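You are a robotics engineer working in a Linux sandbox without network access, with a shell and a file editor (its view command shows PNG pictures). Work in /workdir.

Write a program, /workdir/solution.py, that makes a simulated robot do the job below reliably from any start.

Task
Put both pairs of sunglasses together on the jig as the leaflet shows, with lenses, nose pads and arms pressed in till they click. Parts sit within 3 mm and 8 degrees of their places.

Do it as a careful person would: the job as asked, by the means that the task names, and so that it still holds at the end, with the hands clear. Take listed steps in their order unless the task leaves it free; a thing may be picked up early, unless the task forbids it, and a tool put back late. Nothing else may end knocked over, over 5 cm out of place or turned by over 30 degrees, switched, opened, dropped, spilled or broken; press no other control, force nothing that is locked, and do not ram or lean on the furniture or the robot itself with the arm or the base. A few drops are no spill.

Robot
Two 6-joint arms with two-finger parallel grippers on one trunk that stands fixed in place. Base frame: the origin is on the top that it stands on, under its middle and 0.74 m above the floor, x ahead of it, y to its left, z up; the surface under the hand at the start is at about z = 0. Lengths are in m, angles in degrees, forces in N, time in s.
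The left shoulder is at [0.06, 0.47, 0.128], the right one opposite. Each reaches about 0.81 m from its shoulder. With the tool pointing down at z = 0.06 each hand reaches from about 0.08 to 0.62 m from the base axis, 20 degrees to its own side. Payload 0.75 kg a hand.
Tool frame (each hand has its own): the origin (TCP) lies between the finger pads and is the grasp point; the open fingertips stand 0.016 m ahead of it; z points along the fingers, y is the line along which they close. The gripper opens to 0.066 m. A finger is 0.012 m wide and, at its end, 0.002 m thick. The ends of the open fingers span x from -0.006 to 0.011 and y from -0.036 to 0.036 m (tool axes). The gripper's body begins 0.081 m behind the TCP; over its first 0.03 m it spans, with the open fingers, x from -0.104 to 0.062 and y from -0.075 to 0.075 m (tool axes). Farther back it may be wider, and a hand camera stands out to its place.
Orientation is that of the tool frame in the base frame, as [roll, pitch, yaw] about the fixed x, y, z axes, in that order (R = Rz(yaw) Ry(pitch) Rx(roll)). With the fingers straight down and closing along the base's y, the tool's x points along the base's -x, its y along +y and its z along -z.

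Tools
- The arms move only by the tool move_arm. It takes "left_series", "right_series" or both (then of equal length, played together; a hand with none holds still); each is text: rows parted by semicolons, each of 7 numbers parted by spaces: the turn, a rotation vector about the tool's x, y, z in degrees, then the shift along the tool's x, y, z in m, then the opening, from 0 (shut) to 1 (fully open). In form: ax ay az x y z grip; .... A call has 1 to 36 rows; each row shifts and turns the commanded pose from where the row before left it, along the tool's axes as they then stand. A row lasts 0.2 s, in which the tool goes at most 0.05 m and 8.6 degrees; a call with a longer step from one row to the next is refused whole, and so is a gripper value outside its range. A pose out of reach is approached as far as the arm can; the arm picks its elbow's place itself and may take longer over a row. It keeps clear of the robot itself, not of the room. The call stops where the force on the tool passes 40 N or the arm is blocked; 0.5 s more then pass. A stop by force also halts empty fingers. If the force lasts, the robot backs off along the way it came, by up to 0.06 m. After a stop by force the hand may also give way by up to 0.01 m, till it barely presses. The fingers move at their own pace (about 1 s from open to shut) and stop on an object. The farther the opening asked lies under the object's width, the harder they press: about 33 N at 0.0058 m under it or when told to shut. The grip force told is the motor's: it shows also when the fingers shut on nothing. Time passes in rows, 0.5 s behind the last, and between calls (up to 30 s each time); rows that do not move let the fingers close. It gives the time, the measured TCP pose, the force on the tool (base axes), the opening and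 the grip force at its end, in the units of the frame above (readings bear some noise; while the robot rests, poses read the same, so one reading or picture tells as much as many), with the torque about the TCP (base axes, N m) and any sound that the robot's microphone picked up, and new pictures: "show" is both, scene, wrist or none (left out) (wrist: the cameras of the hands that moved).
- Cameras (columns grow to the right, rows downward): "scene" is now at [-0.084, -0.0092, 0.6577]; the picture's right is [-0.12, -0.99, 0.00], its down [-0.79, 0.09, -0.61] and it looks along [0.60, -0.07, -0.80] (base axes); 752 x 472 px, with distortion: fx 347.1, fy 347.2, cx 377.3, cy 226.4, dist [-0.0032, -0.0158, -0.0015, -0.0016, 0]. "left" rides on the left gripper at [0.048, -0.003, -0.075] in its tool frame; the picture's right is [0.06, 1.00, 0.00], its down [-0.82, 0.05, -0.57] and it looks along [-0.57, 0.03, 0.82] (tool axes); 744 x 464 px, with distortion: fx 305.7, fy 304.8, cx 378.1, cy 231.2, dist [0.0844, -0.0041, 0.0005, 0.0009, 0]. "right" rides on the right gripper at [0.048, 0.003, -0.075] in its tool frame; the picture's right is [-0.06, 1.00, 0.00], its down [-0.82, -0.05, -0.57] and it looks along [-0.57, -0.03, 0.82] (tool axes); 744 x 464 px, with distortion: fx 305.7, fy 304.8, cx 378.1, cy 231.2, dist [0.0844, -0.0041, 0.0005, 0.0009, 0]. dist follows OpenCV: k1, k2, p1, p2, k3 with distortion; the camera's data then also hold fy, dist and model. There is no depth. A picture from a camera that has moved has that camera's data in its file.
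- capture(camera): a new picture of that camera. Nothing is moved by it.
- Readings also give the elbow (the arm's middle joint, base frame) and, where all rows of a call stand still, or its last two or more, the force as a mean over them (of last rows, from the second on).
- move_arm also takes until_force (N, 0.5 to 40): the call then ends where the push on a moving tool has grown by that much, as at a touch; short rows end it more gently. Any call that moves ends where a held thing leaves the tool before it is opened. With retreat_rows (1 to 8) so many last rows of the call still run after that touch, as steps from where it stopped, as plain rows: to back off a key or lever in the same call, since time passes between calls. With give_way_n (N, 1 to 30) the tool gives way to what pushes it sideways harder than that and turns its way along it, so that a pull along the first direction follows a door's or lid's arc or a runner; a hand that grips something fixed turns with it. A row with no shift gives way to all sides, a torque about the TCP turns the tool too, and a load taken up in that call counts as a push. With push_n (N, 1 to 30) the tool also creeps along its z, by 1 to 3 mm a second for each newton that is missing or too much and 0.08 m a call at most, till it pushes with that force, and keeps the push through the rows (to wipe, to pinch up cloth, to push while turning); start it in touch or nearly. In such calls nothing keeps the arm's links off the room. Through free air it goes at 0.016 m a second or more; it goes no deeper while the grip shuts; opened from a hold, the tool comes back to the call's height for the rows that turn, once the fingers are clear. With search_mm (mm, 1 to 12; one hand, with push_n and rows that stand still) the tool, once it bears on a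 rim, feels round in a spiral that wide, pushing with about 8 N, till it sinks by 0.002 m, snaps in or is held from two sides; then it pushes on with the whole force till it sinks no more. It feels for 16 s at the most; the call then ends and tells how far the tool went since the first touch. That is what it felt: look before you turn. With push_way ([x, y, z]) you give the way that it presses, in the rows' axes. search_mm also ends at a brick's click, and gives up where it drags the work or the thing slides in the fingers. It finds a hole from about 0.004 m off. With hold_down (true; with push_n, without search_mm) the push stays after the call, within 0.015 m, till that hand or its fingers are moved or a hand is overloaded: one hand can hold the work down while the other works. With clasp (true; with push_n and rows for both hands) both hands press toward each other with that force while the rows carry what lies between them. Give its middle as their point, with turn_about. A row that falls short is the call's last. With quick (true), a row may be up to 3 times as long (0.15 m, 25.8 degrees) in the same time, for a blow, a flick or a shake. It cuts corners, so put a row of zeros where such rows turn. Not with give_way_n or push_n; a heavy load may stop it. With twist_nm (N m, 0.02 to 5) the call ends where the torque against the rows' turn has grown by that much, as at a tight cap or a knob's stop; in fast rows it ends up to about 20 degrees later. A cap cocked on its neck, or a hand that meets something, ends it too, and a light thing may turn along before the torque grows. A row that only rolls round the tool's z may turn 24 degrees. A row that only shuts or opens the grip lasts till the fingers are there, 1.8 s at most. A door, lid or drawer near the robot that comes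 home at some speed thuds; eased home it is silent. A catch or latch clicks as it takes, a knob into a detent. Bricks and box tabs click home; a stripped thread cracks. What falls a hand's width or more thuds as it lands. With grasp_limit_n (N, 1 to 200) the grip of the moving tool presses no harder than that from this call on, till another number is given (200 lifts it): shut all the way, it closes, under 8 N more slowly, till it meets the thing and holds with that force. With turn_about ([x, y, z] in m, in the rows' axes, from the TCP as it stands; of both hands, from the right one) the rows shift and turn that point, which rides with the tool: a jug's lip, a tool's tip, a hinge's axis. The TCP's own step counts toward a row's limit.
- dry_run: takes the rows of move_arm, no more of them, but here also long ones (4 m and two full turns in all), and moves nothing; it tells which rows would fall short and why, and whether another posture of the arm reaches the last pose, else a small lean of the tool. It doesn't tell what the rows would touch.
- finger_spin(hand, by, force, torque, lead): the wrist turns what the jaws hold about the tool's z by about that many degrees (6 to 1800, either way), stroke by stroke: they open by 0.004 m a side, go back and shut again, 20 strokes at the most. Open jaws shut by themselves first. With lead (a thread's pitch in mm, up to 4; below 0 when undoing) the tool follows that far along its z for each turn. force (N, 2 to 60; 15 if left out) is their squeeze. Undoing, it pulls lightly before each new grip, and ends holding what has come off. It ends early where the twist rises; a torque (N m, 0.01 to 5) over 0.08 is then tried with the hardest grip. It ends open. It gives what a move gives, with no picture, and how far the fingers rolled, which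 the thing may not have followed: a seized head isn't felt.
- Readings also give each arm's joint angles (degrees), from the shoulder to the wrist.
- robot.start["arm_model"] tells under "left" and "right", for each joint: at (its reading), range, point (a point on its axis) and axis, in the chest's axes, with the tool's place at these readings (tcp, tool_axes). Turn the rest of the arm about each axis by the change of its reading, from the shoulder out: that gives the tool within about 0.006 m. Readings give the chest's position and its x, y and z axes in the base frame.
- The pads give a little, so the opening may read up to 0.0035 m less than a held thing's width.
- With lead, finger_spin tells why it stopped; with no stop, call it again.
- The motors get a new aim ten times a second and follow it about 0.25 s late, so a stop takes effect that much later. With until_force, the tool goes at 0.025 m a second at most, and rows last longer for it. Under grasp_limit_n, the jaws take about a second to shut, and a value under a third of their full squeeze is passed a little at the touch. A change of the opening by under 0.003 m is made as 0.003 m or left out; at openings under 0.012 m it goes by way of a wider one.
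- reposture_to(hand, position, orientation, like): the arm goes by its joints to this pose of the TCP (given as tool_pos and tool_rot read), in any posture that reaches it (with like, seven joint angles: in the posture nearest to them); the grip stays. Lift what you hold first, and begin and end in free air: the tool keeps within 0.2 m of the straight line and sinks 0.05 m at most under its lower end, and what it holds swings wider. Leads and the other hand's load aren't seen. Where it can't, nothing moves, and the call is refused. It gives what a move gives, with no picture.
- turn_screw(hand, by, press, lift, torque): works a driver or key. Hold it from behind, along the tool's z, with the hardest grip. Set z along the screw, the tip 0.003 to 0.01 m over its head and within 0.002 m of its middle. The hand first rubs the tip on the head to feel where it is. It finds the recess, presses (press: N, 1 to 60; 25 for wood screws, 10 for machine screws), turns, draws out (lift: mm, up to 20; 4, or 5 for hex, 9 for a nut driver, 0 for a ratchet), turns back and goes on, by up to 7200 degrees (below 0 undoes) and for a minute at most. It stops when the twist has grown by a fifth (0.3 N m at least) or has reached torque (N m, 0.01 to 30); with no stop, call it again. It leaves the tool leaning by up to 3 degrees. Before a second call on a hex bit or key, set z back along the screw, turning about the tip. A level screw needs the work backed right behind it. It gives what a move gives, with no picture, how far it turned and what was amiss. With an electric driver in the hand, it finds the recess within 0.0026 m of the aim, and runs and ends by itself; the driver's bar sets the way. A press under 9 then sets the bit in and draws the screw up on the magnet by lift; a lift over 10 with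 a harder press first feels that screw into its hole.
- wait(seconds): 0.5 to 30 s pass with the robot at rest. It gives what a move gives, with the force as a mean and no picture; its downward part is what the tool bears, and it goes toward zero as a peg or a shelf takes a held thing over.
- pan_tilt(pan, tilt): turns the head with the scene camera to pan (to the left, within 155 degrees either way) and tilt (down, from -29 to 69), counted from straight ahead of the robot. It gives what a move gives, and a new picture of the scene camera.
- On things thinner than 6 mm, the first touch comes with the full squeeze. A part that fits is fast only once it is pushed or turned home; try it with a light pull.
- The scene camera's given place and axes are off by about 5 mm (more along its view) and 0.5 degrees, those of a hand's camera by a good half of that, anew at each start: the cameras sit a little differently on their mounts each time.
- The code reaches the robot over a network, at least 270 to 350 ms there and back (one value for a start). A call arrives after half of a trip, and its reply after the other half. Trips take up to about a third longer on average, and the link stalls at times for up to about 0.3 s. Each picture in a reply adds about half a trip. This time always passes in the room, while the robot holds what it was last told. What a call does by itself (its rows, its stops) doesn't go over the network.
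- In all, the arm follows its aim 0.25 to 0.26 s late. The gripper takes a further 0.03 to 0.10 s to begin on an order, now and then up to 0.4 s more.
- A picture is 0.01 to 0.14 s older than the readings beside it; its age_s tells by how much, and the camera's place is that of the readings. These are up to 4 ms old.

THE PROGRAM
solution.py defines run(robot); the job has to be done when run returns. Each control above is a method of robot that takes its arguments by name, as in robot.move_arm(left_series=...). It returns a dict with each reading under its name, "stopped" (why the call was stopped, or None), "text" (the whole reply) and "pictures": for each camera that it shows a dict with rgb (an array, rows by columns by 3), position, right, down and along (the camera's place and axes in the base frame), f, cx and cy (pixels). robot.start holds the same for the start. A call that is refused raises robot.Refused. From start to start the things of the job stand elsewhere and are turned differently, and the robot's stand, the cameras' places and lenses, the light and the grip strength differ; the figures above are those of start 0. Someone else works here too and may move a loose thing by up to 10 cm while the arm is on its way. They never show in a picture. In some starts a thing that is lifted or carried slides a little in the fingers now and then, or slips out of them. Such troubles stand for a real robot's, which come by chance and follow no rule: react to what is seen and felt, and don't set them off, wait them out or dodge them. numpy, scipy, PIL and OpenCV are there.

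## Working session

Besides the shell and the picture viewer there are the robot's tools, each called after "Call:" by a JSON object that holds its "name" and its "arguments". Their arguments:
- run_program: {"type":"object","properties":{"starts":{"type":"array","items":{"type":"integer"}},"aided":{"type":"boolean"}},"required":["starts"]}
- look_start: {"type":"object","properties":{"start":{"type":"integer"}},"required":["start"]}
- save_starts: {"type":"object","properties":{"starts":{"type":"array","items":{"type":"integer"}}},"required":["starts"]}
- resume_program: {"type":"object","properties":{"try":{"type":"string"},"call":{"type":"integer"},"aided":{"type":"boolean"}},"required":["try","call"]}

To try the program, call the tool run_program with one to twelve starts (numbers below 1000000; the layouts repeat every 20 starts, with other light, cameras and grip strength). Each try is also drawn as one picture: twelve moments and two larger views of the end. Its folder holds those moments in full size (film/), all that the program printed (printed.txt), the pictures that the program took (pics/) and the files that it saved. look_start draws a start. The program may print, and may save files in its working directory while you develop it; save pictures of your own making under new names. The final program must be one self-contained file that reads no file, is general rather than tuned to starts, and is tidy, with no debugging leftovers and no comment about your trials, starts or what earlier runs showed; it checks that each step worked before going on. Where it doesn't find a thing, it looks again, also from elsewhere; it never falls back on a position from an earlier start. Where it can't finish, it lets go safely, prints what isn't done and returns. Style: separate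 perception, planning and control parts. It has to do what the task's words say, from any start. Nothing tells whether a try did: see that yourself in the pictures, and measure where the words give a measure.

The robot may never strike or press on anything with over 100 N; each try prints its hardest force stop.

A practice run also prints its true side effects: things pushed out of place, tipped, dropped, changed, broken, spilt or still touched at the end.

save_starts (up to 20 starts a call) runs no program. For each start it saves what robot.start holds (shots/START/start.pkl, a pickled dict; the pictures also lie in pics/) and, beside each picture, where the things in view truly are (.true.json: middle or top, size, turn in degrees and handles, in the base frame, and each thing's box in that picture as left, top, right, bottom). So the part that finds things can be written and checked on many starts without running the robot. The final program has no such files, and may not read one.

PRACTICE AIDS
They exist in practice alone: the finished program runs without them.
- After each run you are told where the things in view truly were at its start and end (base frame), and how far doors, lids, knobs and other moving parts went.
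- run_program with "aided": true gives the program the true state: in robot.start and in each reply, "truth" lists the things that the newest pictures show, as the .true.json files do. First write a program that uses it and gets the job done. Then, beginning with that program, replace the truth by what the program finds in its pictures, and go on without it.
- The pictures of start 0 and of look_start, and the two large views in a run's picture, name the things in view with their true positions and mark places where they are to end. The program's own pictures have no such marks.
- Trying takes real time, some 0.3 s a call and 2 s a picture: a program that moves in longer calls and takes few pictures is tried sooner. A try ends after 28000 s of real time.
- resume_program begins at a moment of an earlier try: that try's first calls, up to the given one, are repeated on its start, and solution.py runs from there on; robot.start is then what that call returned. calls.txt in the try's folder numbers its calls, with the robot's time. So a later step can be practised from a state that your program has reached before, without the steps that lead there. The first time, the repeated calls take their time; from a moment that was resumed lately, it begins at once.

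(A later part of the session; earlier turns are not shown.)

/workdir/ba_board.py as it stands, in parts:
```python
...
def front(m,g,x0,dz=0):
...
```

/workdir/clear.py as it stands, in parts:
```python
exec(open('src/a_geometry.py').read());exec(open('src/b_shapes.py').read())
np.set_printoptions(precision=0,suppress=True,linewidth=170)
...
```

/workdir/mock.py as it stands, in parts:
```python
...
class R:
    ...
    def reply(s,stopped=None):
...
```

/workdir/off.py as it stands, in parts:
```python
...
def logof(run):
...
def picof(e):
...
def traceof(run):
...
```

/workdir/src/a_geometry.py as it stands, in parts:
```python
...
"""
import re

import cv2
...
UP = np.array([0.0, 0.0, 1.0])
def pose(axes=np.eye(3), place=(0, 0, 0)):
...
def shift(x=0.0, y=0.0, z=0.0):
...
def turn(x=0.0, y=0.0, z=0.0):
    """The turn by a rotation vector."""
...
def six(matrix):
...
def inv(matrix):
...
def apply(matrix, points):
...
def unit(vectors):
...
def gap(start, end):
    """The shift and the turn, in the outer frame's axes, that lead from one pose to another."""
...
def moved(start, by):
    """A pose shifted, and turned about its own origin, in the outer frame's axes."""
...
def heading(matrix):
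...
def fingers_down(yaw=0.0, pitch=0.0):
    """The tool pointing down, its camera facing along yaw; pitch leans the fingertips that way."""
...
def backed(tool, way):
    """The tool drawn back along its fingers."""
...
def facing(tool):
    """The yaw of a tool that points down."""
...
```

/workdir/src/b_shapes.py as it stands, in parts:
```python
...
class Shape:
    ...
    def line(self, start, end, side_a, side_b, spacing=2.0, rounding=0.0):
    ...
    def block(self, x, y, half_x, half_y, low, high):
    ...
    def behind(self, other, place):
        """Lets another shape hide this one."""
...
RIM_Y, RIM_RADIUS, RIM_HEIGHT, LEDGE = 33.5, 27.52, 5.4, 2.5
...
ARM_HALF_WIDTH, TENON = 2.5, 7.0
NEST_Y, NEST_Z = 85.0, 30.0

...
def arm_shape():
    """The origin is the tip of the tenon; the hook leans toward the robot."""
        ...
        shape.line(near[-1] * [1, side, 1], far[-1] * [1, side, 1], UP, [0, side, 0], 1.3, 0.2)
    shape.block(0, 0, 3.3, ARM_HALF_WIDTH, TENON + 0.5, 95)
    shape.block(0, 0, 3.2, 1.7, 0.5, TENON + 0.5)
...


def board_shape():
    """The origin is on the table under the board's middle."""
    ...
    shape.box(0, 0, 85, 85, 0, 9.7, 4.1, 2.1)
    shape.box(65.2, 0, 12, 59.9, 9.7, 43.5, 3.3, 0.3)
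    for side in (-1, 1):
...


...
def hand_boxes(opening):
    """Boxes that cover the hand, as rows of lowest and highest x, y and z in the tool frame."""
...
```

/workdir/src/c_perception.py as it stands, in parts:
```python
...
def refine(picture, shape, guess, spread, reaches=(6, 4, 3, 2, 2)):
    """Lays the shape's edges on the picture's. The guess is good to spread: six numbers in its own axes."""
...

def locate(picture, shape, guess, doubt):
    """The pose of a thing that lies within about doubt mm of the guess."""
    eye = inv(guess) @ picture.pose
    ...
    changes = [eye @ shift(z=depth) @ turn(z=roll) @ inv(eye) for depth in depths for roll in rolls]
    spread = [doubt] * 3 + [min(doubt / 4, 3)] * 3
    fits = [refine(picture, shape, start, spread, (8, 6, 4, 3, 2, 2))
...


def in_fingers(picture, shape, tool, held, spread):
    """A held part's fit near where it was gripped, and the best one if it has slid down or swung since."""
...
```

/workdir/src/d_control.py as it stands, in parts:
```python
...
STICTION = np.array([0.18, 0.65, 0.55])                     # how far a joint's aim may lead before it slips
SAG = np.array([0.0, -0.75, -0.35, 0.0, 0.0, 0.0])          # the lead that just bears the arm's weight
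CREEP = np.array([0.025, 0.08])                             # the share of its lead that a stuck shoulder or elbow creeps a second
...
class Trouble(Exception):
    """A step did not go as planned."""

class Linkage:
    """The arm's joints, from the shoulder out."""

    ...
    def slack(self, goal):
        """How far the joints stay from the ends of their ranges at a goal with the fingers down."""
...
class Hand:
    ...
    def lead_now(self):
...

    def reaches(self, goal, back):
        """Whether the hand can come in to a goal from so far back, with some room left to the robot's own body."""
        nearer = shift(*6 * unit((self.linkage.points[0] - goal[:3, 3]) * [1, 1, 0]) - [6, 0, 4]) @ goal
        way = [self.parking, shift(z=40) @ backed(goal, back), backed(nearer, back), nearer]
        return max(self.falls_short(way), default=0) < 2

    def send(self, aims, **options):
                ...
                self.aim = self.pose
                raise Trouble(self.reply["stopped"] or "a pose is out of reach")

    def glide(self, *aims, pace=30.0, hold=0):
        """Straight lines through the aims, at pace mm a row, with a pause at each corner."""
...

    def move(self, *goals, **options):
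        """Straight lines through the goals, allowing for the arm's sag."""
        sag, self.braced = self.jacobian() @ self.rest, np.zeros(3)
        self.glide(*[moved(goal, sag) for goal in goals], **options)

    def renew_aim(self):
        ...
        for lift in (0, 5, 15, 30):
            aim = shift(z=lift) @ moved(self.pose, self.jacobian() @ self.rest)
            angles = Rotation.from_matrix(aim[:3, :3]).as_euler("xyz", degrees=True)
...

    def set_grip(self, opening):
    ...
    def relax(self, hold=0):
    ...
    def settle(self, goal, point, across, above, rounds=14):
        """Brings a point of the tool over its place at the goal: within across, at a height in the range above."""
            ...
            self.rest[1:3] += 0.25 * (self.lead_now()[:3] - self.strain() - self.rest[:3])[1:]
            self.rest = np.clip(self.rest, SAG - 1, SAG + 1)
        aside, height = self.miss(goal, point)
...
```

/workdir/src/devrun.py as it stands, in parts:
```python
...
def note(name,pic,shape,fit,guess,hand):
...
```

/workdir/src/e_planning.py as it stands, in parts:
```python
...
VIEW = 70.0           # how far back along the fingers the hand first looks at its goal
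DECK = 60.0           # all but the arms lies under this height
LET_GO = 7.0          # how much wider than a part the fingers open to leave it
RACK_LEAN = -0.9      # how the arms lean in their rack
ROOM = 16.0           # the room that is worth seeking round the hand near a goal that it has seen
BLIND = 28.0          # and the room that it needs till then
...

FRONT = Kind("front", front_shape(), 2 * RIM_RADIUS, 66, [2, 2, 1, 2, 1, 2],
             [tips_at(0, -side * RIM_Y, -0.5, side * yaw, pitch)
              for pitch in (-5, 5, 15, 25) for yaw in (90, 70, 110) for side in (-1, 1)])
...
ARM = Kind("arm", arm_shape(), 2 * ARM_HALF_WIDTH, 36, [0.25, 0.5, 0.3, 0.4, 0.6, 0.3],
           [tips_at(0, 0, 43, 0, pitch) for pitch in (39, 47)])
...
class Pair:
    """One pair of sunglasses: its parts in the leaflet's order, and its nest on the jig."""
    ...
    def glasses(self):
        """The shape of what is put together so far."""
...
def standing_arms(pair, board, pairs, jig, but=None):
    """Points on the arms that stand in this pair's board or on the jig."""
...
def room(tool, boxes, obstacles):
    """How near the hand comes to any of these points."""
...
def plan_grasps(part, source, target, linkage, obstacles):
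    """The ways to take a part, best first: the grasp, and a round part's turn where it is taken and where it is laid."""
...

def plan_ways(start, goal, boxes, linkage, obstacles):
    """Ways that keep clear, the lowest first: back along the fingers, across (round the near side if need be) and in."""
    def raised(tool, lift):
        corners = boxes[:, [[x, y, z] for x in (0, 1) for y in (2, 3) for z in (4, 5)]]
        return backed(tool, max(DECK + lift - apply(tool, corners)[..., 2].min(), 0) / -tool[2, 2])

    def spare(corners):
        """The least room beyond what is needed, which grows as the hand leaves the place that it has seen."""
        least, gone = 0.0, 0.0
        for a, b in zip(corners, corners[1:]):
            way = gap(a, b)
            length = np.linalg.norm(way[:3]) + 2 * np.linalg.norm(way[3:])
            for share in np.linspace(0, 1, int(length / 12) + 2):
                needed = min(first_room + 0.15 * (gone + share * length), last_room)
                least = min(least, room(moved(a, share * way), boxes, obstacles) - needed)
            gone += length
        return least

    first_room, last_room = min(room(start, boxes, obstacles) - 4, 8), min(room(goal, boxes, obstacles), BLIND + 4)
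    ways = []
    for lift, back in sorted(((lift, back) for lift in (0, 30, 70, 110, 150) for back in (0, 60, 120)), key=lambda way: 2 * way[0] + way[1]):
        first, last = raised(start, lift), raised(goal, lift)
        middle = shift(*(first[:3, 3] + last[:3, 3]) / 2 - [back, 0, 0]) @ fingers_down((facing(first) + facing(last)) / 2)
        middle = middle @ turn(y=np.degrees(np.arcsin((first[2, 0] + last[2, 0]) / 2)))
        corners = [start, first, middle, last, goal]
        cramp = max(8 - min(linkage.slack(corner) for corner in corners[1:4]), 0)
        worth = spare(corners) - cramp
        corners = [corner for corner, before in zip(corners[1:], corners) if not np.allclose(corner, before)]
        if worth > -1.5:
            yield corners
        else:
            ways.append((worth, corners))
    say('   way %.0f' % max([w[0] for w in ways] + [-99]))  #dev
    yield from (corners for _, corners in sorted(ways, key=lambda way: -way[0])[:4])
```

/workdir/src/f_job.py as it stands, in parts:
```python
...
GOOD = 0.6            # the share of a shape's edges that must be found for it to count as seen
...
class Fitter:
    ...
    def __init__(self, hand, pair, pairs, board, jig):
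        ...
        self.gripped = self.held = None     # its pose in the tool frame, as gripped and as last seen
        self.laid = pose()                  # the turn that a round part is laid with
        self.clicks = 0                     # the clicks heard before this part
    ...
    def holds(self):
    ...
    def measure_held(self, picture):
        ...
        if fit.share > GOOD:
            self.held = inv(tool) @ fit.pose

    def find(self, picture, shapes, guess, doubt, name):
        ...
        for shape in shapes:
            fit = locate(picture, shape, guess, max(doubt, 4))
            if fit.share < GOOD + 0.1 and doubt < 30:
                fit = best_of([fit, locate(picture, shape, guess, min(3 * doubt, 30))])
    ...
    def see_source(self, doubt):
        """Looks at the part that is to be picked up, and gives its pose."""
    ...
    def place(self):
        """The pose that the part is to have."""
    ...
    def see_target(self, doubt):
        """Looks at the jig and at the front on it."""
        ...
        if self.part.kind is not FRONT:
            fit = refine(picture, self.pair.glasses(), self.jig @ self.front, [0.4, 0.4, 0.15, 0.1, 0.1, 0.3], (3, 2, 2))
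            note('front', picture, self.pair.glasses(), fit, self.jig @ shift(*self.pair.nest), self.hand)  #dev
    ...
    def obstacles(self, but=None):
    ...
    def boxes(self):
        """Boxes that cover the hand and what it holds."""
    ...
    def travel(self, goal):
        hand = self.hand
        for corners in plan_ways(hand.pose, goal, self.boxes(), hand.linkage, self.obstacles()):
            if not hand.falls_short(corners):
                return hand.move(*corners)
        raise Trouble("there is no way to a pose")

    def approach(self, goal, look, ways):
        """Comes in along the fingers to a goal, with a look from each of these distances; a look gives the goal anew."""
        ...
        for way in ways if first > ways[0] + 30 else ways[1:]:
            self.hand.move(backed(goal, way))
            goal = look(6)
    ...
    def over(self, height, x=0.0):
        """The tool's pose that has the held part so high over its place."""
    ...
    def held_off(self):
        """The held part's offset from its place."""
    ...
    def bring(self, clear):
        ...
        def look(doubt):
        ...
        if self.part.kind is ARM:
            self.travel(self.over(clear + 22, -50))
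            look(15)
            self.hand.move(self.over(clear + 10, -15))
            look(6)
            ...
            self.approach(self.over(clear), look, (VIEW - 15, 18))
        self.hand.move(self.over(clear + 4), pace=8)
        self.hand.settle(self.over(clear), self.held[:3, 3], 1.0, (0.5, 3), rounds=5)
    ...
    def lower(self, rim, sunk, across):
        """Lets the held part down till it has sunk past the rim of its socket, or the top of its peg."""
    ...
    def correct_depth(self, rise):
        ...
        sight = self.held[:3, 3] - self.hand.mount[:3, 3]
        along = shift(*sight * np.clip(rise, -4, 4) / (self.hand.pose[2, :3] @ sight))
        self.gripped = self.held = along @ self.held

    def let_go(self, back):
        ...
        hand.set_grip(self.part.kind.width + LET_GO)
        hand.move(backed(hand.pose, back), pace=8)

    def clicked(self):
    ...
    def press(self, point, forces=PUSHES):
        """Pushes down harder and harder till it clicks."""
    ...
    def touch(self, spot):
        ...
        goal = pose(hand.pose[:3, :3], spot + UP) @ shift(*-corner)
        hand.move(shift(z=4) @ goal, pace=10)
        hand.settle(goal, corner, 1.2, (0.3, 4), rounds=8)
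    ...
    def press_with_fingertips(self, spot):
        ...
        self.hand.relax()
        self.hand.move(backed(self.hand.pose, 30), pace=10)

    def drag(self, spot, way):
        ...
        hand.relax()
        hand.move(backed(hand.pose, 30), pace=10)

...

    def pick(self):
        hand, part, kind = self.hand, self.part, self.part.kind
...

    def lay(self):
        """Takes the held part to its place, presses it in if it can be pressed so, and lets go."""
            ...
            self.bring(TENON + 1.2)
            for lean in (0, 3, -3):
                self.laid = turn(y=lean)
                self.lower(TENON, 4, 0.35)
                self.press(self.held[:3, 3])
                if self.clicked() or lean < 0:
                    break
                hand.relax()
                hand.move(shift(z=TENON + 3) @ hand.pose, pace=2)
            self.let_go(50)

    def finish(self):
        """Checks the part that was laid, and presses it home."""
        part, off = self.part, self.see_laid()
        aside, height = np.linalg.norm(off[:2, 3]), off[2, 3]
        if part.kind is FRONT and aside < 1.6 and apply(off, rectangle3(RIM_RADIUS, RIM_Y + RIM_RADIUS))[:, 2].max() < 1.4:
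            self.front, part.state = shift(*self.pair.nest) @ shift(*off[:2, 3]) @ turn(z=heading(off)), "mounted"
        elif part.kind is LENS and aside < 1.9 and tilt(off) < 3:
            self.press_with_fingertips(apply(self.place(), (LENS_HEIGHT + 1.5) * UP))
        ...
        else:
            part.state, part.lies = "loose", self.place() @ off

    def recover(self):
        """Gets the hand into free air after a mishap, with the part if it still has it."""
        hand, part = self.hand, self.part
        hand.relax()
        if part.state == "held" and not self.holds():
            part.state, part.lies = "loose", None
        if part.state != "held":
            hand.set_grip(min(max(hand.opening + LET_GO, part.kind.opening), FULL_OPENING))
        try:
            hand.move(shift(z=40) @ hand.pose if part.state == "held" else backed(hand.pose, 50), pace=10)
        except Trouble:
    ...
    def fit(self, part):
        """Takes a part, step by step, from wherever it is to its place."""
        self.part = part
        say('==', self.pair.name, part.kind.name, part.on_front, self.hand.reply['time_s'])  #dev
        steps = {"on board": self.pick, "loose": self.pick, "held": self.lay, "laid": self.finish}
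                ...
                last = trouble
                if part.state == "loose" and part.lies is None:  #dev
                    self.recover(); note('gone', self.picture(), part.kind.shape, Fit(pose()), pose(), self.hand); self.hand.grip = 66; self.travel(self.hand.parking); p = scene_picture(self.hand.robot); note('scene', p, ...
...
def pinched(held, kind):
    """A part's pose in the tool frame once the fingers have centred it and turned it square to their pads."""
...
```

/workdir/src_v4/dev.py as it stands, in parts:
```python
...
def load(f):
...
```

```bash
cd /workdir && cat > /tmp/a.py <<'E'
exec(open('off.py').read())
exec(open('src/d_control.py').read());exec(open('src/e_planning.py').read())
say=print
np.set_printoptions(precision=1,suppress=True,linewidth=200)
L=logof('040_start109');st=pickle.load(open('shots/9/start.pkl','rb'));lk=Linkage(st,'left');print(lk.ranges.tolist())
board=[e for e in L if e['name']=='board' and e['n']<=26][-1]['pose'];jig=[e for e in L if e['name']=='jig' and e['n']<=26][-1]['pose']
T=traceof('040_start109');a=[e for e in T if e['t']==276.9 and e['side']=='left'][0];b=[e for e in T if e['t']==285.3 and e['side']=='left'][0]
print(a['joints'],b['joints'],six(board),six(jig))
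pairs=[Pair("t",130,1),Pair("c",220,-1)]
ob=standing_arms(pairs[0],board,pairs,jig)
bx=hand_boxes(46)
print(room(a['pose'],bx,ob),room(b['pose'],bx,ob))
for c in plan_ways(a['pose'],b['pose'],bx,lk,ob):
    print([apply(x,TIPS).round().astype(int).tolist()+[round(facing(x)),round(lk.slack(x)),round(room(x,bx,ob))] for x in c])
E
python /tmp/a.py
```

```text
[[-175.0, 175.0], [-104.0, 70.0], [28.0, 178.0], [-175.0, 175.0], [-105.0, 126.0], [-175.0, 175.0]]
[ 53.8 -19.7   0.  138.4   7.5  52.1 143.1] [ 68.9  45.    0.   44.9 -11.6  99.4 -49.4] [189.6 190.   -1.    0.6  -0.6   3.7] [303.6 -99.6  -1.5   0.7  -1.7   2.6]
16.796120041331818 125.84718692309148
   way -24
[[111, 128, 84, -12, 55, 34], [289, 4, 92, -117, 17, 126]]
[[192, 252, 91, 94, 31, 20], [111, 130, 92, -12, 53, 39], [289, 4, 92, -117, 17, 126], [289, 4, 92, -117, 17, 126]]
[[191, 260, 131, 94, 32, 28], [108, 129, 132, -12, 46, 74], [284, -5, 132, -117, 0, 138], [289, 4, 92, -117, 17, 126]]
[[231, 128, 84, -12, 48, 0], [289, 4, 92, -117, 17, 126]]
```

```bash
cd /workdir && grep -A22 "== coral front" runs/040_start114/dev.txt | cut -c1-260; cat > /tmp/a.py <<'E'
exec(open('off.py').read())
np.set_printoptions(precision=1,suppress=True,linewidth=200)
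for e in traceof('040_start114'):
    if e['side']=='right' and 680<e['t']<700: print(e['t'],apply(e['pose'],TIPS),apply(e['aim'],TIPS),round(facing(e['pose'])),e['joints'],e['opening'])
E
python /tmp/a.py
```

```text
== coral front [0. 0. 0.] 9.9
   56 jig    0.80 672 [ -2.76 -18.1   -2.83  -1.22   3.24  -2.06]
   57 board  0.92 947 [-15.32  -2.8    2.62   0.27   3.76  -1.41]
   plan [19.2  0.   0.   0. ]
   58 board  0.90 606 [ 5.87 -0.2   0.48  0.09  0.89 -0.36]
   58 part   0.90 328 [ 0.04 -0.05 -0.21 -0.19 -0.03 -0.03]
   59 board  0.89 571 [ 3.06 -0.98  0.79 -0.19 -0.02 -0.35]
   59 part   0.90 371 [ 0.   -0.05 -0.1  -0.08 -0.07 -0.02]
!! 693.4 None ["right hand out of reach, approached as far as the arm can: row 2 (row 2: the arm would meet the robot's body; short by 0.004 m and 0.0 degrees)"]
coral front: a pose is out of reach
   plan [19.2  0.   0.   0. ]
   60 board  0.91 603 [-2.53  1.37  0.23  0.26 -0.04  0.29]
   60 part   0.90 320 [ 0.02 -0.04 -0.2  -0.16 -0.06 -0.06]
!! 711.5 None ["right hand out of reach, approached as far as the arm can: row 2 (row 2: the arm would meet the robot's body; short by 0.004 m and 0.0 degrees)"]
coral front: a pose is out of reach
   plan [19.2  0.   0.   0. ]
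   61 board  0.92 634 [-0.27  0.07 -0.43  0.    0.02  0.05]
   61 part   0.93 340 [ 0.04 -0.08 -0.24 -0.16 -0.05 -0.02]
!! 729.2 None ["right hand out of reach, approached as far as the arm can: row 2 (row 2: the arm would meet the robot's body; short by 0.009 m and 0.0 degrees)"]
coral front: a pose is out of reach
   plan [19.2  0.   0.   0. ]
   62 board  0.92 618 [-0.22 -0.44 -0.01 -0.05  0.08 -0.04]
   62 part   0.92 341 [ 0.04 -0.05 -0.21 -0.16 -0.04 -0.02]
686.8 [ 201.6 -397.5   95.8] [ 199.4 -399.3   93.4] -99 [ 16.7 -37.9   0.  145.8   7.1  70.5 113.8] 66.0
688.0 [ 201.5 -397.5   95.4] [ 199.4 -399.3   93.4] -99 [ 16.7 -37.8   0.  145.8   7.1  70.4 113.8] 66.0
690.1 [ 209.4 -392.3   51.7] [ 206.5 -395.1   48.2] -100 [ 17.4 -30.    0.  150.6   8.2  58.5 112.8] 66.0
691.4 [ 208.5 -392.    50.7] [ 206.5 -395.1   48.2] -100 [ 17.3 -30.    0.  150.9   8.4  58.3 112.7] 66.0
693.4 [ 210.4 -391.8   48.4] [ 210.1 -395.    39.8] -100 [ 17.2 -29.2   0.  150.9   8.5  57.4 112.4] 66.0
694.7 [ 210.8 -391.4   49. ] [ 213.6 -390.8   52.2] -100 [ 17.1 -29.5   0.  150.9   8.6  57.4 112.6] 66.0
695.9 [ 210.8 -391.4   49.1] [ 213.6 -390.8   52.2] -100 [ 17.1 -29.6   0.  151.    8.6  57.4 112.6] 66.0
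698.1 [ 210.2 -397.5   94.4] [ 214.5 -396.8  102.5] -100 [ 15.1 -35.5   0.  144.9   7.7  69.5 112.6] 66.0
699.1 [ 210.8 -397.6   95.7] [ 214.5 -396.8  102.5] -100 [ 15.1 -36.    0.  144.9   7.7  69.5 112.8] 66.0
```

```bash
cd /workdir && awk '$2>676 && $2<712 {print $4}' runs/040_start114/calls.txt | uniq -c | tr '\n' ' '; grep -E " 6(7[0-9]|8[0-9])\.[0-9] s" runs/040_start114/calls.txt | head -20; cat t.py | head -30; ls; cat body.py | head -30
```

```text
     19 dry_run       8 move_arm       1 reposture_to      22 dry_run       3 move_arm 348 672.2 s move_arm
349 673.4 s move_arm
350 675.2 s dry_run
351 675.6 s dry_run
352 675.9 s dry_run
353 676.3 s dry_run
354 676.6 s dry_run
355 677.0 s dry_run
356 677.4 s dry_run
357 677.8 s dry_run
358 678.2 s dry_run
359 678.5 s dry_run
360 678.8 s dry_run
361 679.2 s dry_run
362 679.6 s dry_run
363 679.9 s dry_run
364 680.3 s dry_run
365 680.6 s dry_run
366 681.0 s dry_run
367 681.3 s dry_run
import sys,time
for _f in ['a_geometry','b_shapes','c_perception','d_control','e_planning','dev']: exec(open(f'/workdir/src/{_f}.py').read())
msg=[]
say=lambda *a:msg.append(a)
lay=pickle.load(open('lay.pkl','rb'));st=pickle.load(open('shots/0/start.pkl','rb'))
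LK={s:Linkage(st,s) for s in('left','right')}
def hb(kind,held):
    p=apply(held,np.vstack(kind.shape.hulls()));return np.vstack([hand_boxes(kind.width),np.c_[p.min(0),p.max(0)].ravel()])
def way(a,b,bx,L,ob):
    msg.clear();c=[a]+next(plan_ways(a,b,bx,L,ob))
    r=min(room(moved(p,s*gap(p,q)),bx,ob) for p,q in list(zip(c,c[1:]))[1:] for s in np.linspace(0,1,25)) if len(c)>2 else -1
    return 'r%d z%d%s'%(min(r,99),max(p[2,3] for p in c),'(%s)'%msg[0][0][7:] if msg else '')
for k in map(int,sys.argv[1:]):
    t0=time.time();jig,*bs=[shift(*m[:2,3])@turn(z=heading(m)) for m in lay[k]]
    pairs=[Pair('t',0,1),Pair('c',0,-1)]
    print('layout',k)
    for pair,b,s in zip(pairs,bs,LK):
        cur=b@tips_at(-50,0,190);L=LK[s];out=[]
        for part in pair.parts:
            kind=part.kind;src=b@shift(*part.on_board);tg=jig@shift(*pair.nest+part.on_front);ob=lambda but=None:standing_arms(pair,b,pairs,jig,but)
            g,tk,ld=plan_grasps(part,src,tg,L,ob(part))[0];m=msg[-1][1][0]
            bx=hand_boxes(max(kind.opening,40));goal=src@tk@g;f=standoff(goal,70,bx,ob())
            w1=way(cur,backed(goal,f),bx,L,ob())
            part.state='held';bx=hb(kind,inv(g));cur=backed(shift(z=42 if kind is ARM else 14)@goal,10 if kind is ARM else 45)
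            goal=tg@ld@g
            if kind is ARM: f2=0;v=tg@shift(-50,0,30)@g
            else: f2=standoff(goal,55,bx,ob());v=backed(goal,f2)
            w2=way(cur,v,bx,L,ob());part.state='mounted';cur=backed(goal,50 if kind is ARM else 30)
            out.append('%s m%d y%d/%d f%d %s f%d %s'%(kind.name[0],m,facing(tk@g),facing(ld@g),f,w1,f2,w2))
        print('   '+' | '.join(out))
ba.py
ba_board.py
ba_jig.py
board.pkl
board2.pkl
body.py
bun.py
clear.py
fing.pkl
fing.py
fing2.py
geo.py
hyst.npy
jig.pkl
kin.py
lay.pkl
lib0.py
lib1.py
mk.sh
mock.py
mont.py
off.py
par.pkl
par2.pkl
pics
plot.py
rep.py
runs
sec.sh
shots
solution.py
src
src_v1
src_v2
src_v3
src_v4
start0
t.py
t2.py
t3.py
tab.py
DS=np.array([.25,.9,.45,.35,.35,.4]);C0=np.array([0,-.2,-.2,0,0,0.])
def cmd(A,u,p,R,Jc,n):
    w=Jc@np.radians(u);path(A,[(p+w[:3],Rot.from_rotvec(w[3:]).as_matrix()@R)]*n)
def settle(A,p,R,G,sat,ki,hold,n=40):
    c=C0.copy();Jc=jac(A)
    for i in range(n):
        e=p-A.p
        if np.hypot(*e[:2])<.0002 and abs(e[2])<.0004: break
        rv=Rot.from_matrix(R@A.R.T).as_rotvec()
        dw=np.degrees(np.linalg.solve(Jc,np.r_[e,rv]))[3:]
        d=np.degrees(np.linalg.solve(Jc[:3,:3],e))
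        u=c+np.r_[d+np.clip(G*d,-sat*DS[:3],sat*DS[:3]),dw*.5]
        c[:3]+=np.clip(ki*d,-.05*DS[:3],.05*DS[:3])
        cmd(A,u,A.p,A.R,Jc,1+hold)
    return i,c,Jc
def run(robot):
    R=Arm(robot,'right');rng=np.random.default_rng(0);log=[]
    R.go([0.3,-0.085,0.22],down())
    for G,sat,ki,hold in [(6,.55,.3,2),(4,.4,.3,8),(10,.5,0.3,4)]:
        res=[]
        for k in range(6):
            p=np.array([0.3,-0.085,0.08])+rng.uniform(-.02,.02,3)
            R.go(p+[0,0,.02],down());R.go(p+[0,0,-.002]);t=R.o['time_s']
            i,c,Jc=settle(R,p,down(),G,sat,ki,hold);t=R.o['time_s']-t
            c=(c+C0)/2
            cmd(R,c,R.p,R.R,Jc,5);e1=(R.p-p)*1000;p1=R.p.copy()
            cmd(R,c+[0,1.1,0,0,0,0],R.p,R.R,Jc,2);e2=(R.p-p1)*1000
            e2[:2]-=Jc[:2,1]/Jc[2,1]*e2[2]
            res.append([i,t,np.hypot(*e1[:2]),e1[2],np.hypot(*e2[:2]),e2[2]])
        print(G,sat,ki,hold,' | '.join(' '.join(('%d' if j<2 else '%.1f')%v for v in r) for j,r in enumerate(np.array(res).T)))
```

```bash
cd /workdir && cp -r src src_v5 && python - <<'E'
import re
def sub(f,a,b,n=1):
    s=open(f).read();assert s.count(a)>=1,(f,a);open(f,'w').write(s.replace(a,b) if n==0 else s.replace(a,b,n))
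f='src/d_control.py'
sub(f,"SAG = np","FRICTION = np.array([0.14, 0.5, 0.5, 0.13, 0.3, 0.13])      # how far a moving joint trails its aim\nSAG = np")
sub(f,'''    def reaches(self, goal, back):
        """Whether the hand can come in to a goal from so far back, with some room left to the robot's own body."""
        nearer = shift(*6 * unit((self.linkage.points[0] - goal[:3, 3]) * [1, 1, 0]) - [6, 0, 4]) @ goal
''','''    def reaches(self, goal, back, margin):
        """Whether the hand can come in to a goal from so far back, with a margin to the robot's own body."""
        nearer = shift(*margin * (unit((self.linkage.points[0] - goal[:3, 3]) * [1, 1, 0]) - [0.5, 0, 0.3])) @ goal
''')
sub(f,'''                raise Trouble(self.reply["stopped"] or "a pose is out of reach")''','''                raise Trouble(self.reply["stopped"]) if self.reply["stopped"] else OutOfReach("a pose is out of reach")''')
sub(f,'''class Linkage:''','''class OutOfReach(Trouble):
    """The arm could not take a pose."""


class Linkage:''')
sub(f,'''    def move(self, *goals, **options):
        """Straight lines through the goals, allowing for the arm's sag."""
        sag, self.braced = self.jacobian() @ self.rest, np.zeros(3)
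        self.glide(*[moved(goal, sag) for goal in goals], **options)
''','''    def resting(self):
        """The lead with which each joint just stays where it is, in free air."""
        wrist, self.braced = np.clip(self.lead_now()[3:] - self.braced, -2, 2), np.zeros(3)
        self.rest[3:] = np.clip(self.rest[3:], wrist - FRICTION[3:], wrist + FRICTION[3:])
        return self.rest

    def move(self, *goals, pace=30.0):
        """Straight lines through the goals, allowing for the arm's sag."""
        sag = self.jacobian() @ self.resting()
        self.glide(*[moved(goal, sag) for goal in goals], pace=pace)

    def slide(self, goal, pace=8.0):
        """A short straight line, on which each joint's aim leads by its friction, so that none falls behind."""
        jacobian = self.jacobian()
        ways = np.clip(np.linalg.solve(jacobian, gap(self.pose, goal)) / 0.4, -1, 1)
        lead = jacobian @ (self.resting() + ways * FRICTION)
        self.glide(moved(self.pose, lead), moved(goal, lead), pace=pace)
        say('   slide', apply(self.pose, TIPS) - apply(goal, TIPS), gap(self.pose, goal)[3:])  #dev

    def nudge(self, goal, point, pace=8.0):
        """Slides a point of the tool to its place at the goal, without turning."""
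        self.slide(shift(*apply(goal, point) - apply(self.pose, point)) @ self.pose, pace)
''')
sub(f,"aim = shift(z=lift) @ moved(self.pose, self.jacobian() @ self.rest)","aim = shift(z=lift) @ moved(self.pose, self.jacobian()[:, :3] @ self.rest[:3])")
sub(f,"            self.rest = np.clip(self.rest, SAG - 1, SAG + 1)","            self.rest[:3] = np.clip(self.rest, SAG - 1, SAG + 1)[:3]")

f='src/b_shapes.py'
sub(f,'''    shape.block(0, 0, 3.3, ARM_HALF_WIDTH''','''        shape.line((-3.3, side * 1.8, 0), (-3.3, side * 1.8, 5), [-1, 0, 0], [0, side, 0], 0.8)
    shape.line((-3.3, -1.6, 0), (-3.3, 1.6, 0), [-1, 0, 0], -UP, 0.25)
    shape.block(0, 0, 3.3, ARM_HALF_WIDTH''')

f='src/c_perception.py'
sub(f,'''def locate(picture, shape, guess, doubt):
    """The pose of a thing that lies within about doubt mm of the guess."""''','''def locate(picture, shape, guess, doubt, lean=3.0):
    """The pose of a thing that lies within about doubt mm of the guess, and leans as it does within so many degrees."""''')
sub(f,"spread = [doubt] * 3 + [min(doubt / 4, 3)] * 3","spread = [doubt] * 3 + [min(doubt / 4, lean)] * 2 + [min(doubt / 4, 3)]")

f='src/e_planning.py'
s=open(f).read();i=s.index('def plan_ways')
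s=s[:i]+'''def plan_ways(start, goal, boxes, linkage, obstacles):
    """Ways that keep clear, the lowest first: back along the fingers, across (round the near side if need be) and in."""
    def raised(tool):
        lowest = apply(tool, boxes[:, [[x, y, z] for x in (0, 1) for y in (2, 3) for z in (4, 5)]])[..., 2].min()
        tools = {lift: backed(tool, max(DECK + lift - lowest, 0) / -tool[2, 2]) for lift in (0, 30, 70, 110, 150)}
        return [(lift, tool, linkage.slack(tool)) for lift, tool in tools.items()]

    def keeps_clear(corners, care):
        """The room that is needed grows as the hand leaves the place that it has seen."""
        gone = 0.0
        for a, b in zip(corners, corners[1:]):
            way = gap(a, b)
            length = np.linalg.norm(way[:3]) + 2 * np.linalg.norm(way[3:])
            for share in np.linspace(0, 1, int(length / 12) + 2):
                needed = min(first_room + 0.15 * (gone + share * length), last_room)
                if room(moved(a, share * way), boxes, obstacles) < care * needed - 1.5:
                    return False
            gone += length
        return True

    first_room, last_room = min(room(start, boxes, obstacles) - 4, 8), min(room(goal, boxes, obstacles), BLIND + 4)
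    options = sorted(itertools.product(raised(start), raised(goal), (0, 60, 120), (0.5, 0.15, 0.85)),
                     key=lambda way: way[0][0] + way[1][0] + way[2] + 200 * abs(way[3] - 0.5))
    for care in (1.0, 0.7, 0.4):
        for (_, first, first_slack), (_, last, last_slack), back, turned in options:
            x, y = (first[:2, 3] + last[:2, 3]) / 2
            middle = shift(x - back, y, max(first[2, 3], last[2, 3]))
            middle = middle @ fingers_down(facing(first) + turned * (facing(last) - facing(first)),
                                           -np.degrees(np.arcsin((first[2, 0] + last[2, 0]) / 2)))
            corners = [start, first, middle, last, goal]
            if min(first_slack, last_slack) > 20 * care - 14 and keeps_clear(corners, care) and linkage.slack(middle) > 5:
                if care < 1: say('   way', care)  #dev
                yield [corner for corner, before in zip(corners[1:], corners) if not np.allclose(corner, before)]


'''
open(f,'w').write(s)
sub('src/a_geometry.py','import re\n','import itertools\nimport re\n')
E
python - <<'E'
exec(open('/workdir/src/a_geometry.py').read())
a=fingers_down(30,20);print(a[2,0],np.allclose(fingers_down(30)@turn(y=np.degrees(np.arcsin(a[2,0]))),a),np.allclose(fingers_down(30,-np.degrees(np.arcsin(a[2,0]))),a))
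E
```

```text
-0.3420201433256688 True True
```

```bash
cd /workdir && python - <<'E'
def sub(f,a,b,n=1):
    s=open(f).read();assert s.count(a)>=1,(f,a);open(f,'w').write(s.replace(a,b) if n==0 else s.replace(a,b,n))
f='src/f_job.py'
sub(f,"        self.laid = pose() ","        self.correction = np.zeros(3)       # how far from there touches have shown it to be\n        self.barred = []                    # the plans that have proved out of reach\n        self.laid = pose() ")
sub(f,"            self.held = inv(tool) @ fit.pose\n","            self.held = shift(*self.correction) @ inv(tool) @ fit.pose\n")
sub(f,"fit = locate(picture, shape, guess, max(doubt, 4))\n            if fit.share < GOOD + 0.1 and doubt < 30:","fit = locate(picture, shape, guess, max(doubt, 4), (doubt / 10) ** 2)\n            if fit.share < GOOD + 0.1 and doubt < 30:")
sub(f,"""            fit = refine(picture, self.pair.glasses(), self.jig @ self.front, [""","""            guess = self.jig @ shift(*self.front[:2, 3], NEST_Z) @ turn(z=heading(self.front))
            fit = refine(picture, self.pair.glasses(), guess, [""")
sub(f,"""        for corners in plan_ways(hand.pose, goal, self.boxes(), hand.linkage, self.obstacles()):""","""        for corners in itertools.islice(plan_ways(hand.pose, goal, self.boxes(), hand.linkage, self.obstacles()), 60):""")
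sub(f,"""raise Trouble("there is no way to a pose")""","""raise OutOfReach("there is no way to a pose")""")
sub(f,"            self.hand.move(backed(goal, way))","            self.hand.slide(backed(goal, way), pace=25)")
sub(f,"""self.over(clear + 22, -50))
            look(15)
            self.hand.move(self.over(clear + 10, -15))""","""self.over(clear + 22, -62))
            look(15)
            self.hand.slide(self.over(clear + 12, -15), pace=20)""")
sub(f,"        self.hand.move(self.over(clear + 4), pace=8)","        self.hand.slide(self.over(clear + 4))")
sub(f,"""        along = shift(*sight * np.clip(rise, -4, 4) / (self.hand.pose[2, :3] @ sight))
        self.gripped = self.held = along @ self.held
""","""        along = sight * np.clip(rise, -4, 4) / (self.hand.pose[2, :3] @ sight)
        self.correction, self.held = self.correction + along, shift(*along) @ self.held
""")
sub(f,"hand.move(backed(hand.pose, back), pace=8)","hand.slide(backed(hand.pose, back))")
sub(f,"hand.move(shift(z=4) @ goal, pace=10)","hand.slide(shift(z=5) @ goal)")
sub(f,"self.hand.move(backed(self.hand.pose, 30), pace=10)","self.hand.slide(backed(self.hand.pose, 30))")
sub(f,"        hand.move(backed(hand.pose, 30), pace=10)","        hand.slide(backed(hand.pose, 30))")
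s=open(f).read();i=s.index('    def pick(self):');j=s.index('    def lay(self):')
s=s[:i]+'''    def choose_grasp(self, where):
        """The best plan for the part that the robot can reach, by a wide margin if there is one."""
        hand, part = self.hand, self.part
        plans = [plan for plan in plan_grasps(part, where, self.place(), hand.linkage, self.obstacles(part))
                 if not any(np.allclose(plan, barred) for barred in self.barred)]
        for margin in (20, 10, 0):
            for grasp, taken, laid in plans[:24]:
                if hand.reaches(where @ taken @ grasp, VIEW, margin) and hand.reaches(self.place() @ laid @ grasp, VIEW, margin):
                    say('   margin', margin, six(taken @ grasp))  #dev
                    return grasp, taken, laid
        raise Trouble(f"the {part.kind.name} cannot be reached")

    def take(self):
        """Shuts the fingers on the part where it is."""
        hand, part, kind = self.hand, self.part, self.part.kind
        where = self.board @ shift(*part.on_board) if part.state == "on board" else part.lies
        plan = self.choose_grasp(where)
        grasp, self.laid = plan[1] @ plan[0], plan[2]
        hand.grip = kind.opening
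        try:
            goal = self.approach(where @ grasp, lambda doubt: self.see_source(doubt) @ grasp, (VIEW, 26))
            hand.nudge(backed(goal, 18), TIPS)
            hand.settle(backed(goal, 18), TIPS, 1.5, (-3, 4), rounds=3)
            hand.nudge(backed(goal, 1.5), TIPS, pace=5)
            hand.settle(goal, TIPS, 1.2, (-0.3, 1.8), rounds=4)
            where = self.see_source(3)
            hand.settle(where @ grasp, TIPS, 0.6, (-0.5, 0.7))
        except OutOfReach:
            self.barred.append(plan)
            raise
        hand.relax(hold=3)
        self.gripped = self.held = pinched(inv(hand.pose) @ where @ plan[1], kind)
        self.correction = np.zeros(3)
        p0 = hand.pose  #dev
        hand.set_grip(0)
        say('   grip', hand.opening, six(inv(where @ grasp) @ p0), six(inv(p0) @ hand.pose))  #dev
        if not self.holds():
            raise Trouble(f"the fingers missed the {kind.name}")
        part.state, part.lies = "held", where

    def pick(self):
        hand, racked = self.hand, self.part.kind is ARM and self.part.state == "on board"
        self.take()
        if racked:
            return self.draw_out()
        hand.slide(shift(z=14) @ hand.pose, pace=5)
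        self.picture()
        self.gripped = self.held
        hand.slide(backed(hand.pose, 45), pace=15)

    def draw_out(self):
        """Draws the held arm out of its rack. Leaning to the board's middle, it is least apt to jam and lift the board."""
        hand, start, slot = self.hand, self.hand.pose, self.hand.pose @ self.held @ shift(z=17)
        for lean in (1.5, 4, 6, 0):
            leant = slot @ turn(0.7 * lean * np.sign(self.part.on_board[1]), -lean) @ inv(slot) @ start
            hand.slide(leant, pace=3)
            hand.slide(shift(*RACK_LIFT * (leant @ self.held)[:3, 2]) @ leant, pace=3)
            picture = self.picture()
            rack = locate(picture, board_shape(), shift(z=-10) @ hand.pose @ inv(start) @ self.board, 14)
            note('rack', picture, board_shape(), rack, self.board, hand)  #dev
            if rack.share < GOOD + 0.15 or rack.count < 60 or (inv(rack.pose) @ hand.pose @ self.held)[2, 3] > RACK_TOP:
                self.gripped = self.held
                return
            say('JAM')  #dev
            hand.slide(shift(z=3) @ start, pace=3)
        self.part.state = "on board"
        raise Trouble("the arm is stuck in its rack")

'''+s[j:]
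open(f,'w').write(s)
sub(f,'''            for lean in (0, 3, -3):
                self.laid = turn(y=lean)
                self.lower(TENON, 4, 0.35)
                self.press(self.held[:3, 3])
                if self.clicked() or lean < 0:
                    break
                hand.relax()
                hand.move(shift(z=TENON + 3) @ hand.pose, pace=2)
            self.let_go(50)
''','''            self.lower(TENON, 4, 0.35)
            self.press_arm()

    def press_arm(self):
        """Presses the held arm into its socket, leaning it this way and that till it clicks."""
        hand = self.hand
        self.press(self.held[:3, 3])
        for lean in (0, 3, -3):
            if not self.clicked():
                hand.relax()
                self.see_target(3)
                hand.slide(self.place() @ shift(*self.held_off()) @ turn(y=lean) @ inv(self.held), pace=2)
                self.press(self.held[:3, 3])
        self.let_go(50)
''')
sub(f,'''        else:
            part.state, part.lies = "loose", self.place() @ off
''','''        else:
            part.state, part.lies = "loose", self.place() @ off
            if part.kind is ARM and aside < 2.5 and height < 4:
                self.take()
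                self.press_arm()
''')
sub(f,'''            part.state, part.lies = "loose", None
        if part.state != "held":''','''            part.state = "loose"
        if part.state != "held":''')
sub(f,"hand.move(shift(z=40) @ hand.pose if","hand.slide(shift(z=40) @ hand.pose if")
sub(f,"        self.part = part\n","        self.part, self.barred = part, []\n")
sub(f,"""                if part.state == "loose" and part.lies is None:  #dev""","""                if part.state == "loose" and part.lies is None:  #dev""")
sub('src/e_planning.py',"RACK_LEAN =","RACK_LIFT = 50.0      # how far an arm is drawn up out of its rack\nRACK_LEAN =")
sub('src/e_planning.py',"-side * RIM_Y, -0.5,","-side * RIM_Y, -5,")
sub('src/e_planning.py',"2 * RIM_RADIUS, 66,","2 * RIM_RADIUS, 65,")
sub('src/b_shapes.py',"NEST_Y, NEST_Z = 85.0, 30.0","NEST_Y, NEST_Z, RACK_TOP = 85.0, 30.0, 43.5")
sub('src/b_shapes.py',"9.7, 43.5, 3.3","9.7, RACK_TOP, 3.3")
E
sh mk.sh; for k in 9 14; do python mock.py $k; done; python mock.py 4 0.03 1; sed -i 's/max(kind.opening,40)/kind.opening/; s/msg\[0\]\[0\]\[7:\]/msg[0][1]/' t.py; time python t.py 4 9 14 11 | cut -c1-330
cat > /tmp/a.py <<'E'
exec(open('off.py').read())
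np.set_printoptions(precision=1,suppress=True,linewidth=200)
A=arm_shape()
for run in ('040_start111','040_start106','040_start104','040_start108','040_start114'):
  L=logof(run)
  for i,e in enumerate(L):
    if e['name']=='held' and L[i-1]['name']=='part' and np.degrees(np.arccos(-e['tool'][2,2]))>33:
        out=[]
        for x in [x for x in L[i:] if x['name']=='held'][:3]:
            p=picof(x);g=inv(e['tool'])@e['guess'];p.blinds=x['blinds']
            f,s=in_fingers(p,A,x['tool'],g,[0.25, 0.5, 0.3, 0.4, 0.6, 0.3])
            out.append('%.2f %s s%.2f %s'%(f.share,six(inv(x['tool']@g)@f.pose)[[0,2,4]],s.share,six(inv(x['tool']@g)@s.pose)[[0,2,4]]))
        print(run[-3:],e['n'],' | '.join(out))
E
python /tmp/a.py
```

```text
Not done: the arm could not be fitted
Not done: the arm could not be fitted
m m m m o o m m m m o o
calls 1248 time 2383
Not done: the arm could not be fitted
Not done: the arm could not be fitted
m m m m o o m m m m o o
calls 1294 time 2453
Not done: the front is not where it was
Not done: the arm could not be fitted
l o o o o o m m m m o o
calls 635 time 1211
layout 4
   f m19 y-89/-89 f70 r37 z205 f55 r59 z94 | l m13 y-105/75 f70 r27 z103 f55 r61 z99 | l m13 y105/-89 f70 r27 z225 f55 r52 z232 | n m14 y0/0 f70 r45 z104 f55 r57 z105 | a m19 y0/0 f70 r31 z114 f0 r44 z120 | a m19 y0/0 f90 r32 z137 f0 r86 z121
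   f m19 y-89/-89 f70 r37 z205 f95 r37 z134 | l m13 y105/-89 f70 r20 z103 f55 r39 z99 | l m13 y-105/119 f70 r27 z185 f55 r30 z99 | n m14 y0/0 f70 r20 z104 f55 r34 z105 | a m16 y0/0 f70 r39 z114 f0 r33 z120 | a m19 y0/0 f90 r33 z137 f0 r85 z121
5s
layout 9
   f m19 y-89/-89 f70 r37 z205 f55 r35 z112 | l m13 y-105/89 f70 r27 z105 f55 r49 z99 | l m13 y105/-119 f70 r27 z225 f55 r36 z232 | n m14 y0/0 f70 r34 z188 f55 r56 z105 | a m19 y0/0 f70 r37 z114 f0 r44 z120 | a m19 y0/0 f90 r31 z137 f0 r86 z121
   f m19 y-89/-89 f70 r37 z205 f95 r37 z134 | l m13 y105/-89 f70 r20 z103 f55 r39 z99 | l m13 y-105/119 f70 r27 z225 f55 r30 z232 | n m14 y0/0 f70 r30 z104 f55 r34 z105 | a m16 y0/0 f70 r38 z114 f0 r33 z120 | a m19 y0/0 f90 r31 z137 f0 r86 z121
6s
layout 14
   f m18 y-89/-89 f70 r37 z205 f55 r46 z94 | l m13 y-105/89 f70 r26 z103 f55 r52 z99 | l m12 y105/59 f70 r27 z225 f55 r33 z232 | n m14 y0/0 f70 r39 z104 f55 r46 z105 | a m19 y0/0 f70 r39 z114 f0 r44 z120 | a m19 y0/0 f90 r32 z137 f0 r86 z121
   f m19 y-89/-89 f70 r37 z205 f95 r37 z134 | l m13 y105/-89 f70 r20 z103 f55 r39 z99 | l m13 y-105/119 f70 r27 z225 f55 r30 z232 | n m14 y0/0 f70 r30 z104 f55 r34 z105 | a m16 y0/0 f70 r39 z114 f0 r33 z120 | a m19 y0/0 f90 r32 z137 f0 r86 z121
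6s
layout 11
   f m19 y-89/-89 f70 r37 z205 f55 r46 z94 | l m13 y-105/89 f70 r27 z105 f55 r55 z99 | l m13 y105/-89 f70 r27 z225 f55 r41 z232 | n m14 y0/0 f70 r34 z188 f55 r82 z105 | a m19 y0/0 f70 r35 z114 f0 r44 z120 | a m19 y0/0 f90 r33 z188 f0 r86 z121
   f m17 y89/89 f70 r36 z205 f55 r31 z233 | l m13 y105/-89 f70 r27 z145 f55 r39 z112 | l m12 y-105/-59 f70 r27 z225 f55 r45 z232 | n m14 y0/0 f70 r36 z104 f55 r34 z105 | a m15 y0/0 f70 r39 z187 f0 r33 z120 | a m19 y0/0 f90 r33 z188 f0 r86 z121
7s
111 44 0.88 [-0.2 -0.5  0.1] s0.90 [-0.5 -1.2 -0. ] | 0.91 [-0.3 -1.5 -0.9] s0.91 [-0.8 -1.4  0.1] | 0.89 [-0.4 -1.5 -0.7] s0.92 [-0.8 -1.4  0.1]
111 69 0.79 [-1.7  0.5  1.3] s0.95 [ 3.5  0.6 -3.9] | 0.88 [ 2.3  0.4 -2.3] s0.95 [ 2.8  0.4 -4. ] | 0.88 [ 2.3  0.4 -2.3] s0.96 [ 2.9  0.4 -4.2]
106 43 0.85 [-0.6  0.3 -0.3] s0.96 [ 3.3  0.5 -2.7] | 0.93 [ 2.2  0.7 -1. ] s0.91 [ 3.   0.5 -2.5] | 0.84 [-0.1  0.4 -0. ] s1.00 [ 3.8  0.3 -4.8]
106 66 0.90 [-0.2  0.1  0.4] s0.99 [ 1.  -0.4 -1.9] | 0.84 [-0.   0.1  0.2] s0.97 [ 1.  -0.5 -1.7] | 0.90 [-0.   0.1  0.4] s0.98 [ 1.1 -0.5 -1.7]
106 122 0.92 [-0.6 -0.7  0.6] s0.92 [-0.6 -0.7  0.6] | 0.89 [-0.2 -0.8  0.5] s1.00 [-1.3 -0.9  1. ] | 0.94 [-1.3 -0.9  1. ] s0.96 [-1.4 -0.9  1. ]
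106 130 0.89 [ 0.1 -0.  -0.1] s0.99 [ 1.4 -0.7 -2.7] | 0.88 [-0.3 -0.2  0.2] s0.88 [-0.3 -0.2  0.1] | 0.91 [-0.4 -0.2  0.4] s0.91 [-0.5 -0.1  0.4]
104 43 0.87 [-0.3  0.4  0.5] s0.79 [-7.5  0.3  7.4] | 0.90 [-0.8  0.4  1. ] s0.93 [ 0.7 -0.4 -1.8] | 0.90 [-0.8  0.3  0.8] s0.95 [ 0.6 -0.5 -1.8]
104 54 0.88 [ 0.6  0.  -0.7] s0.80 [-6.9  0.   7.4] | 0.89 [ 0.1  0.  -0.3] s0.92 [ 1.2 -0.7 -1.7] | 0.90 [ 0.1  0.  -0.3] s0.93 [ 1.5 -0.7 -3. ]
108 49 0.91 [-0.4 -1.6  0.7] s0.91 [-0.2 -1.7  0.5] | 0.94 [-0.4 -1.5  0.7] s0.95 [-0.3 -1.6  0.6] | 0.91 [-0.4 -1.6  0.7] s0.93 [-0.1 -1.6  0.5]
108 56 0.98 [ 1.3  0.6 -1.5] s0.98 [ 1.5  0.5 -2.1] | 0.89 [ 1.1  0.5 -1.4] s0.99 [ 2.3 -0.  -3.5] | 0.90 [ 1.1  0.6 -1.3] s0.99 [ 2.3 -0.  -3.4]
114 42 0.95 [0.3 0.3 0.3] s0.99 [ 1.7 -0.6 -1.6] | 0.93 [-0.6  0.3  0.8] s0.93 [-0.7  0.3  0.9] | 0.91 [-0.5  0.2  0.7] s0.91 [-0.6  0.3  0.9]
114 51 0.94 [ 1.3  0.  -1. ] s0.97 [ 2.  -0.6 -1.7] | 0.90 [ 0.9 -0.  -0.6] s0.92 [ 1.8 -0.6 -1.8] | 0.89 [ 0.9 -0.  -0.6] s0.97 [ 1.9 -0.6 -2. ]
real	0m23.201s
user	0m21.160s
sys	0m2.241s
```

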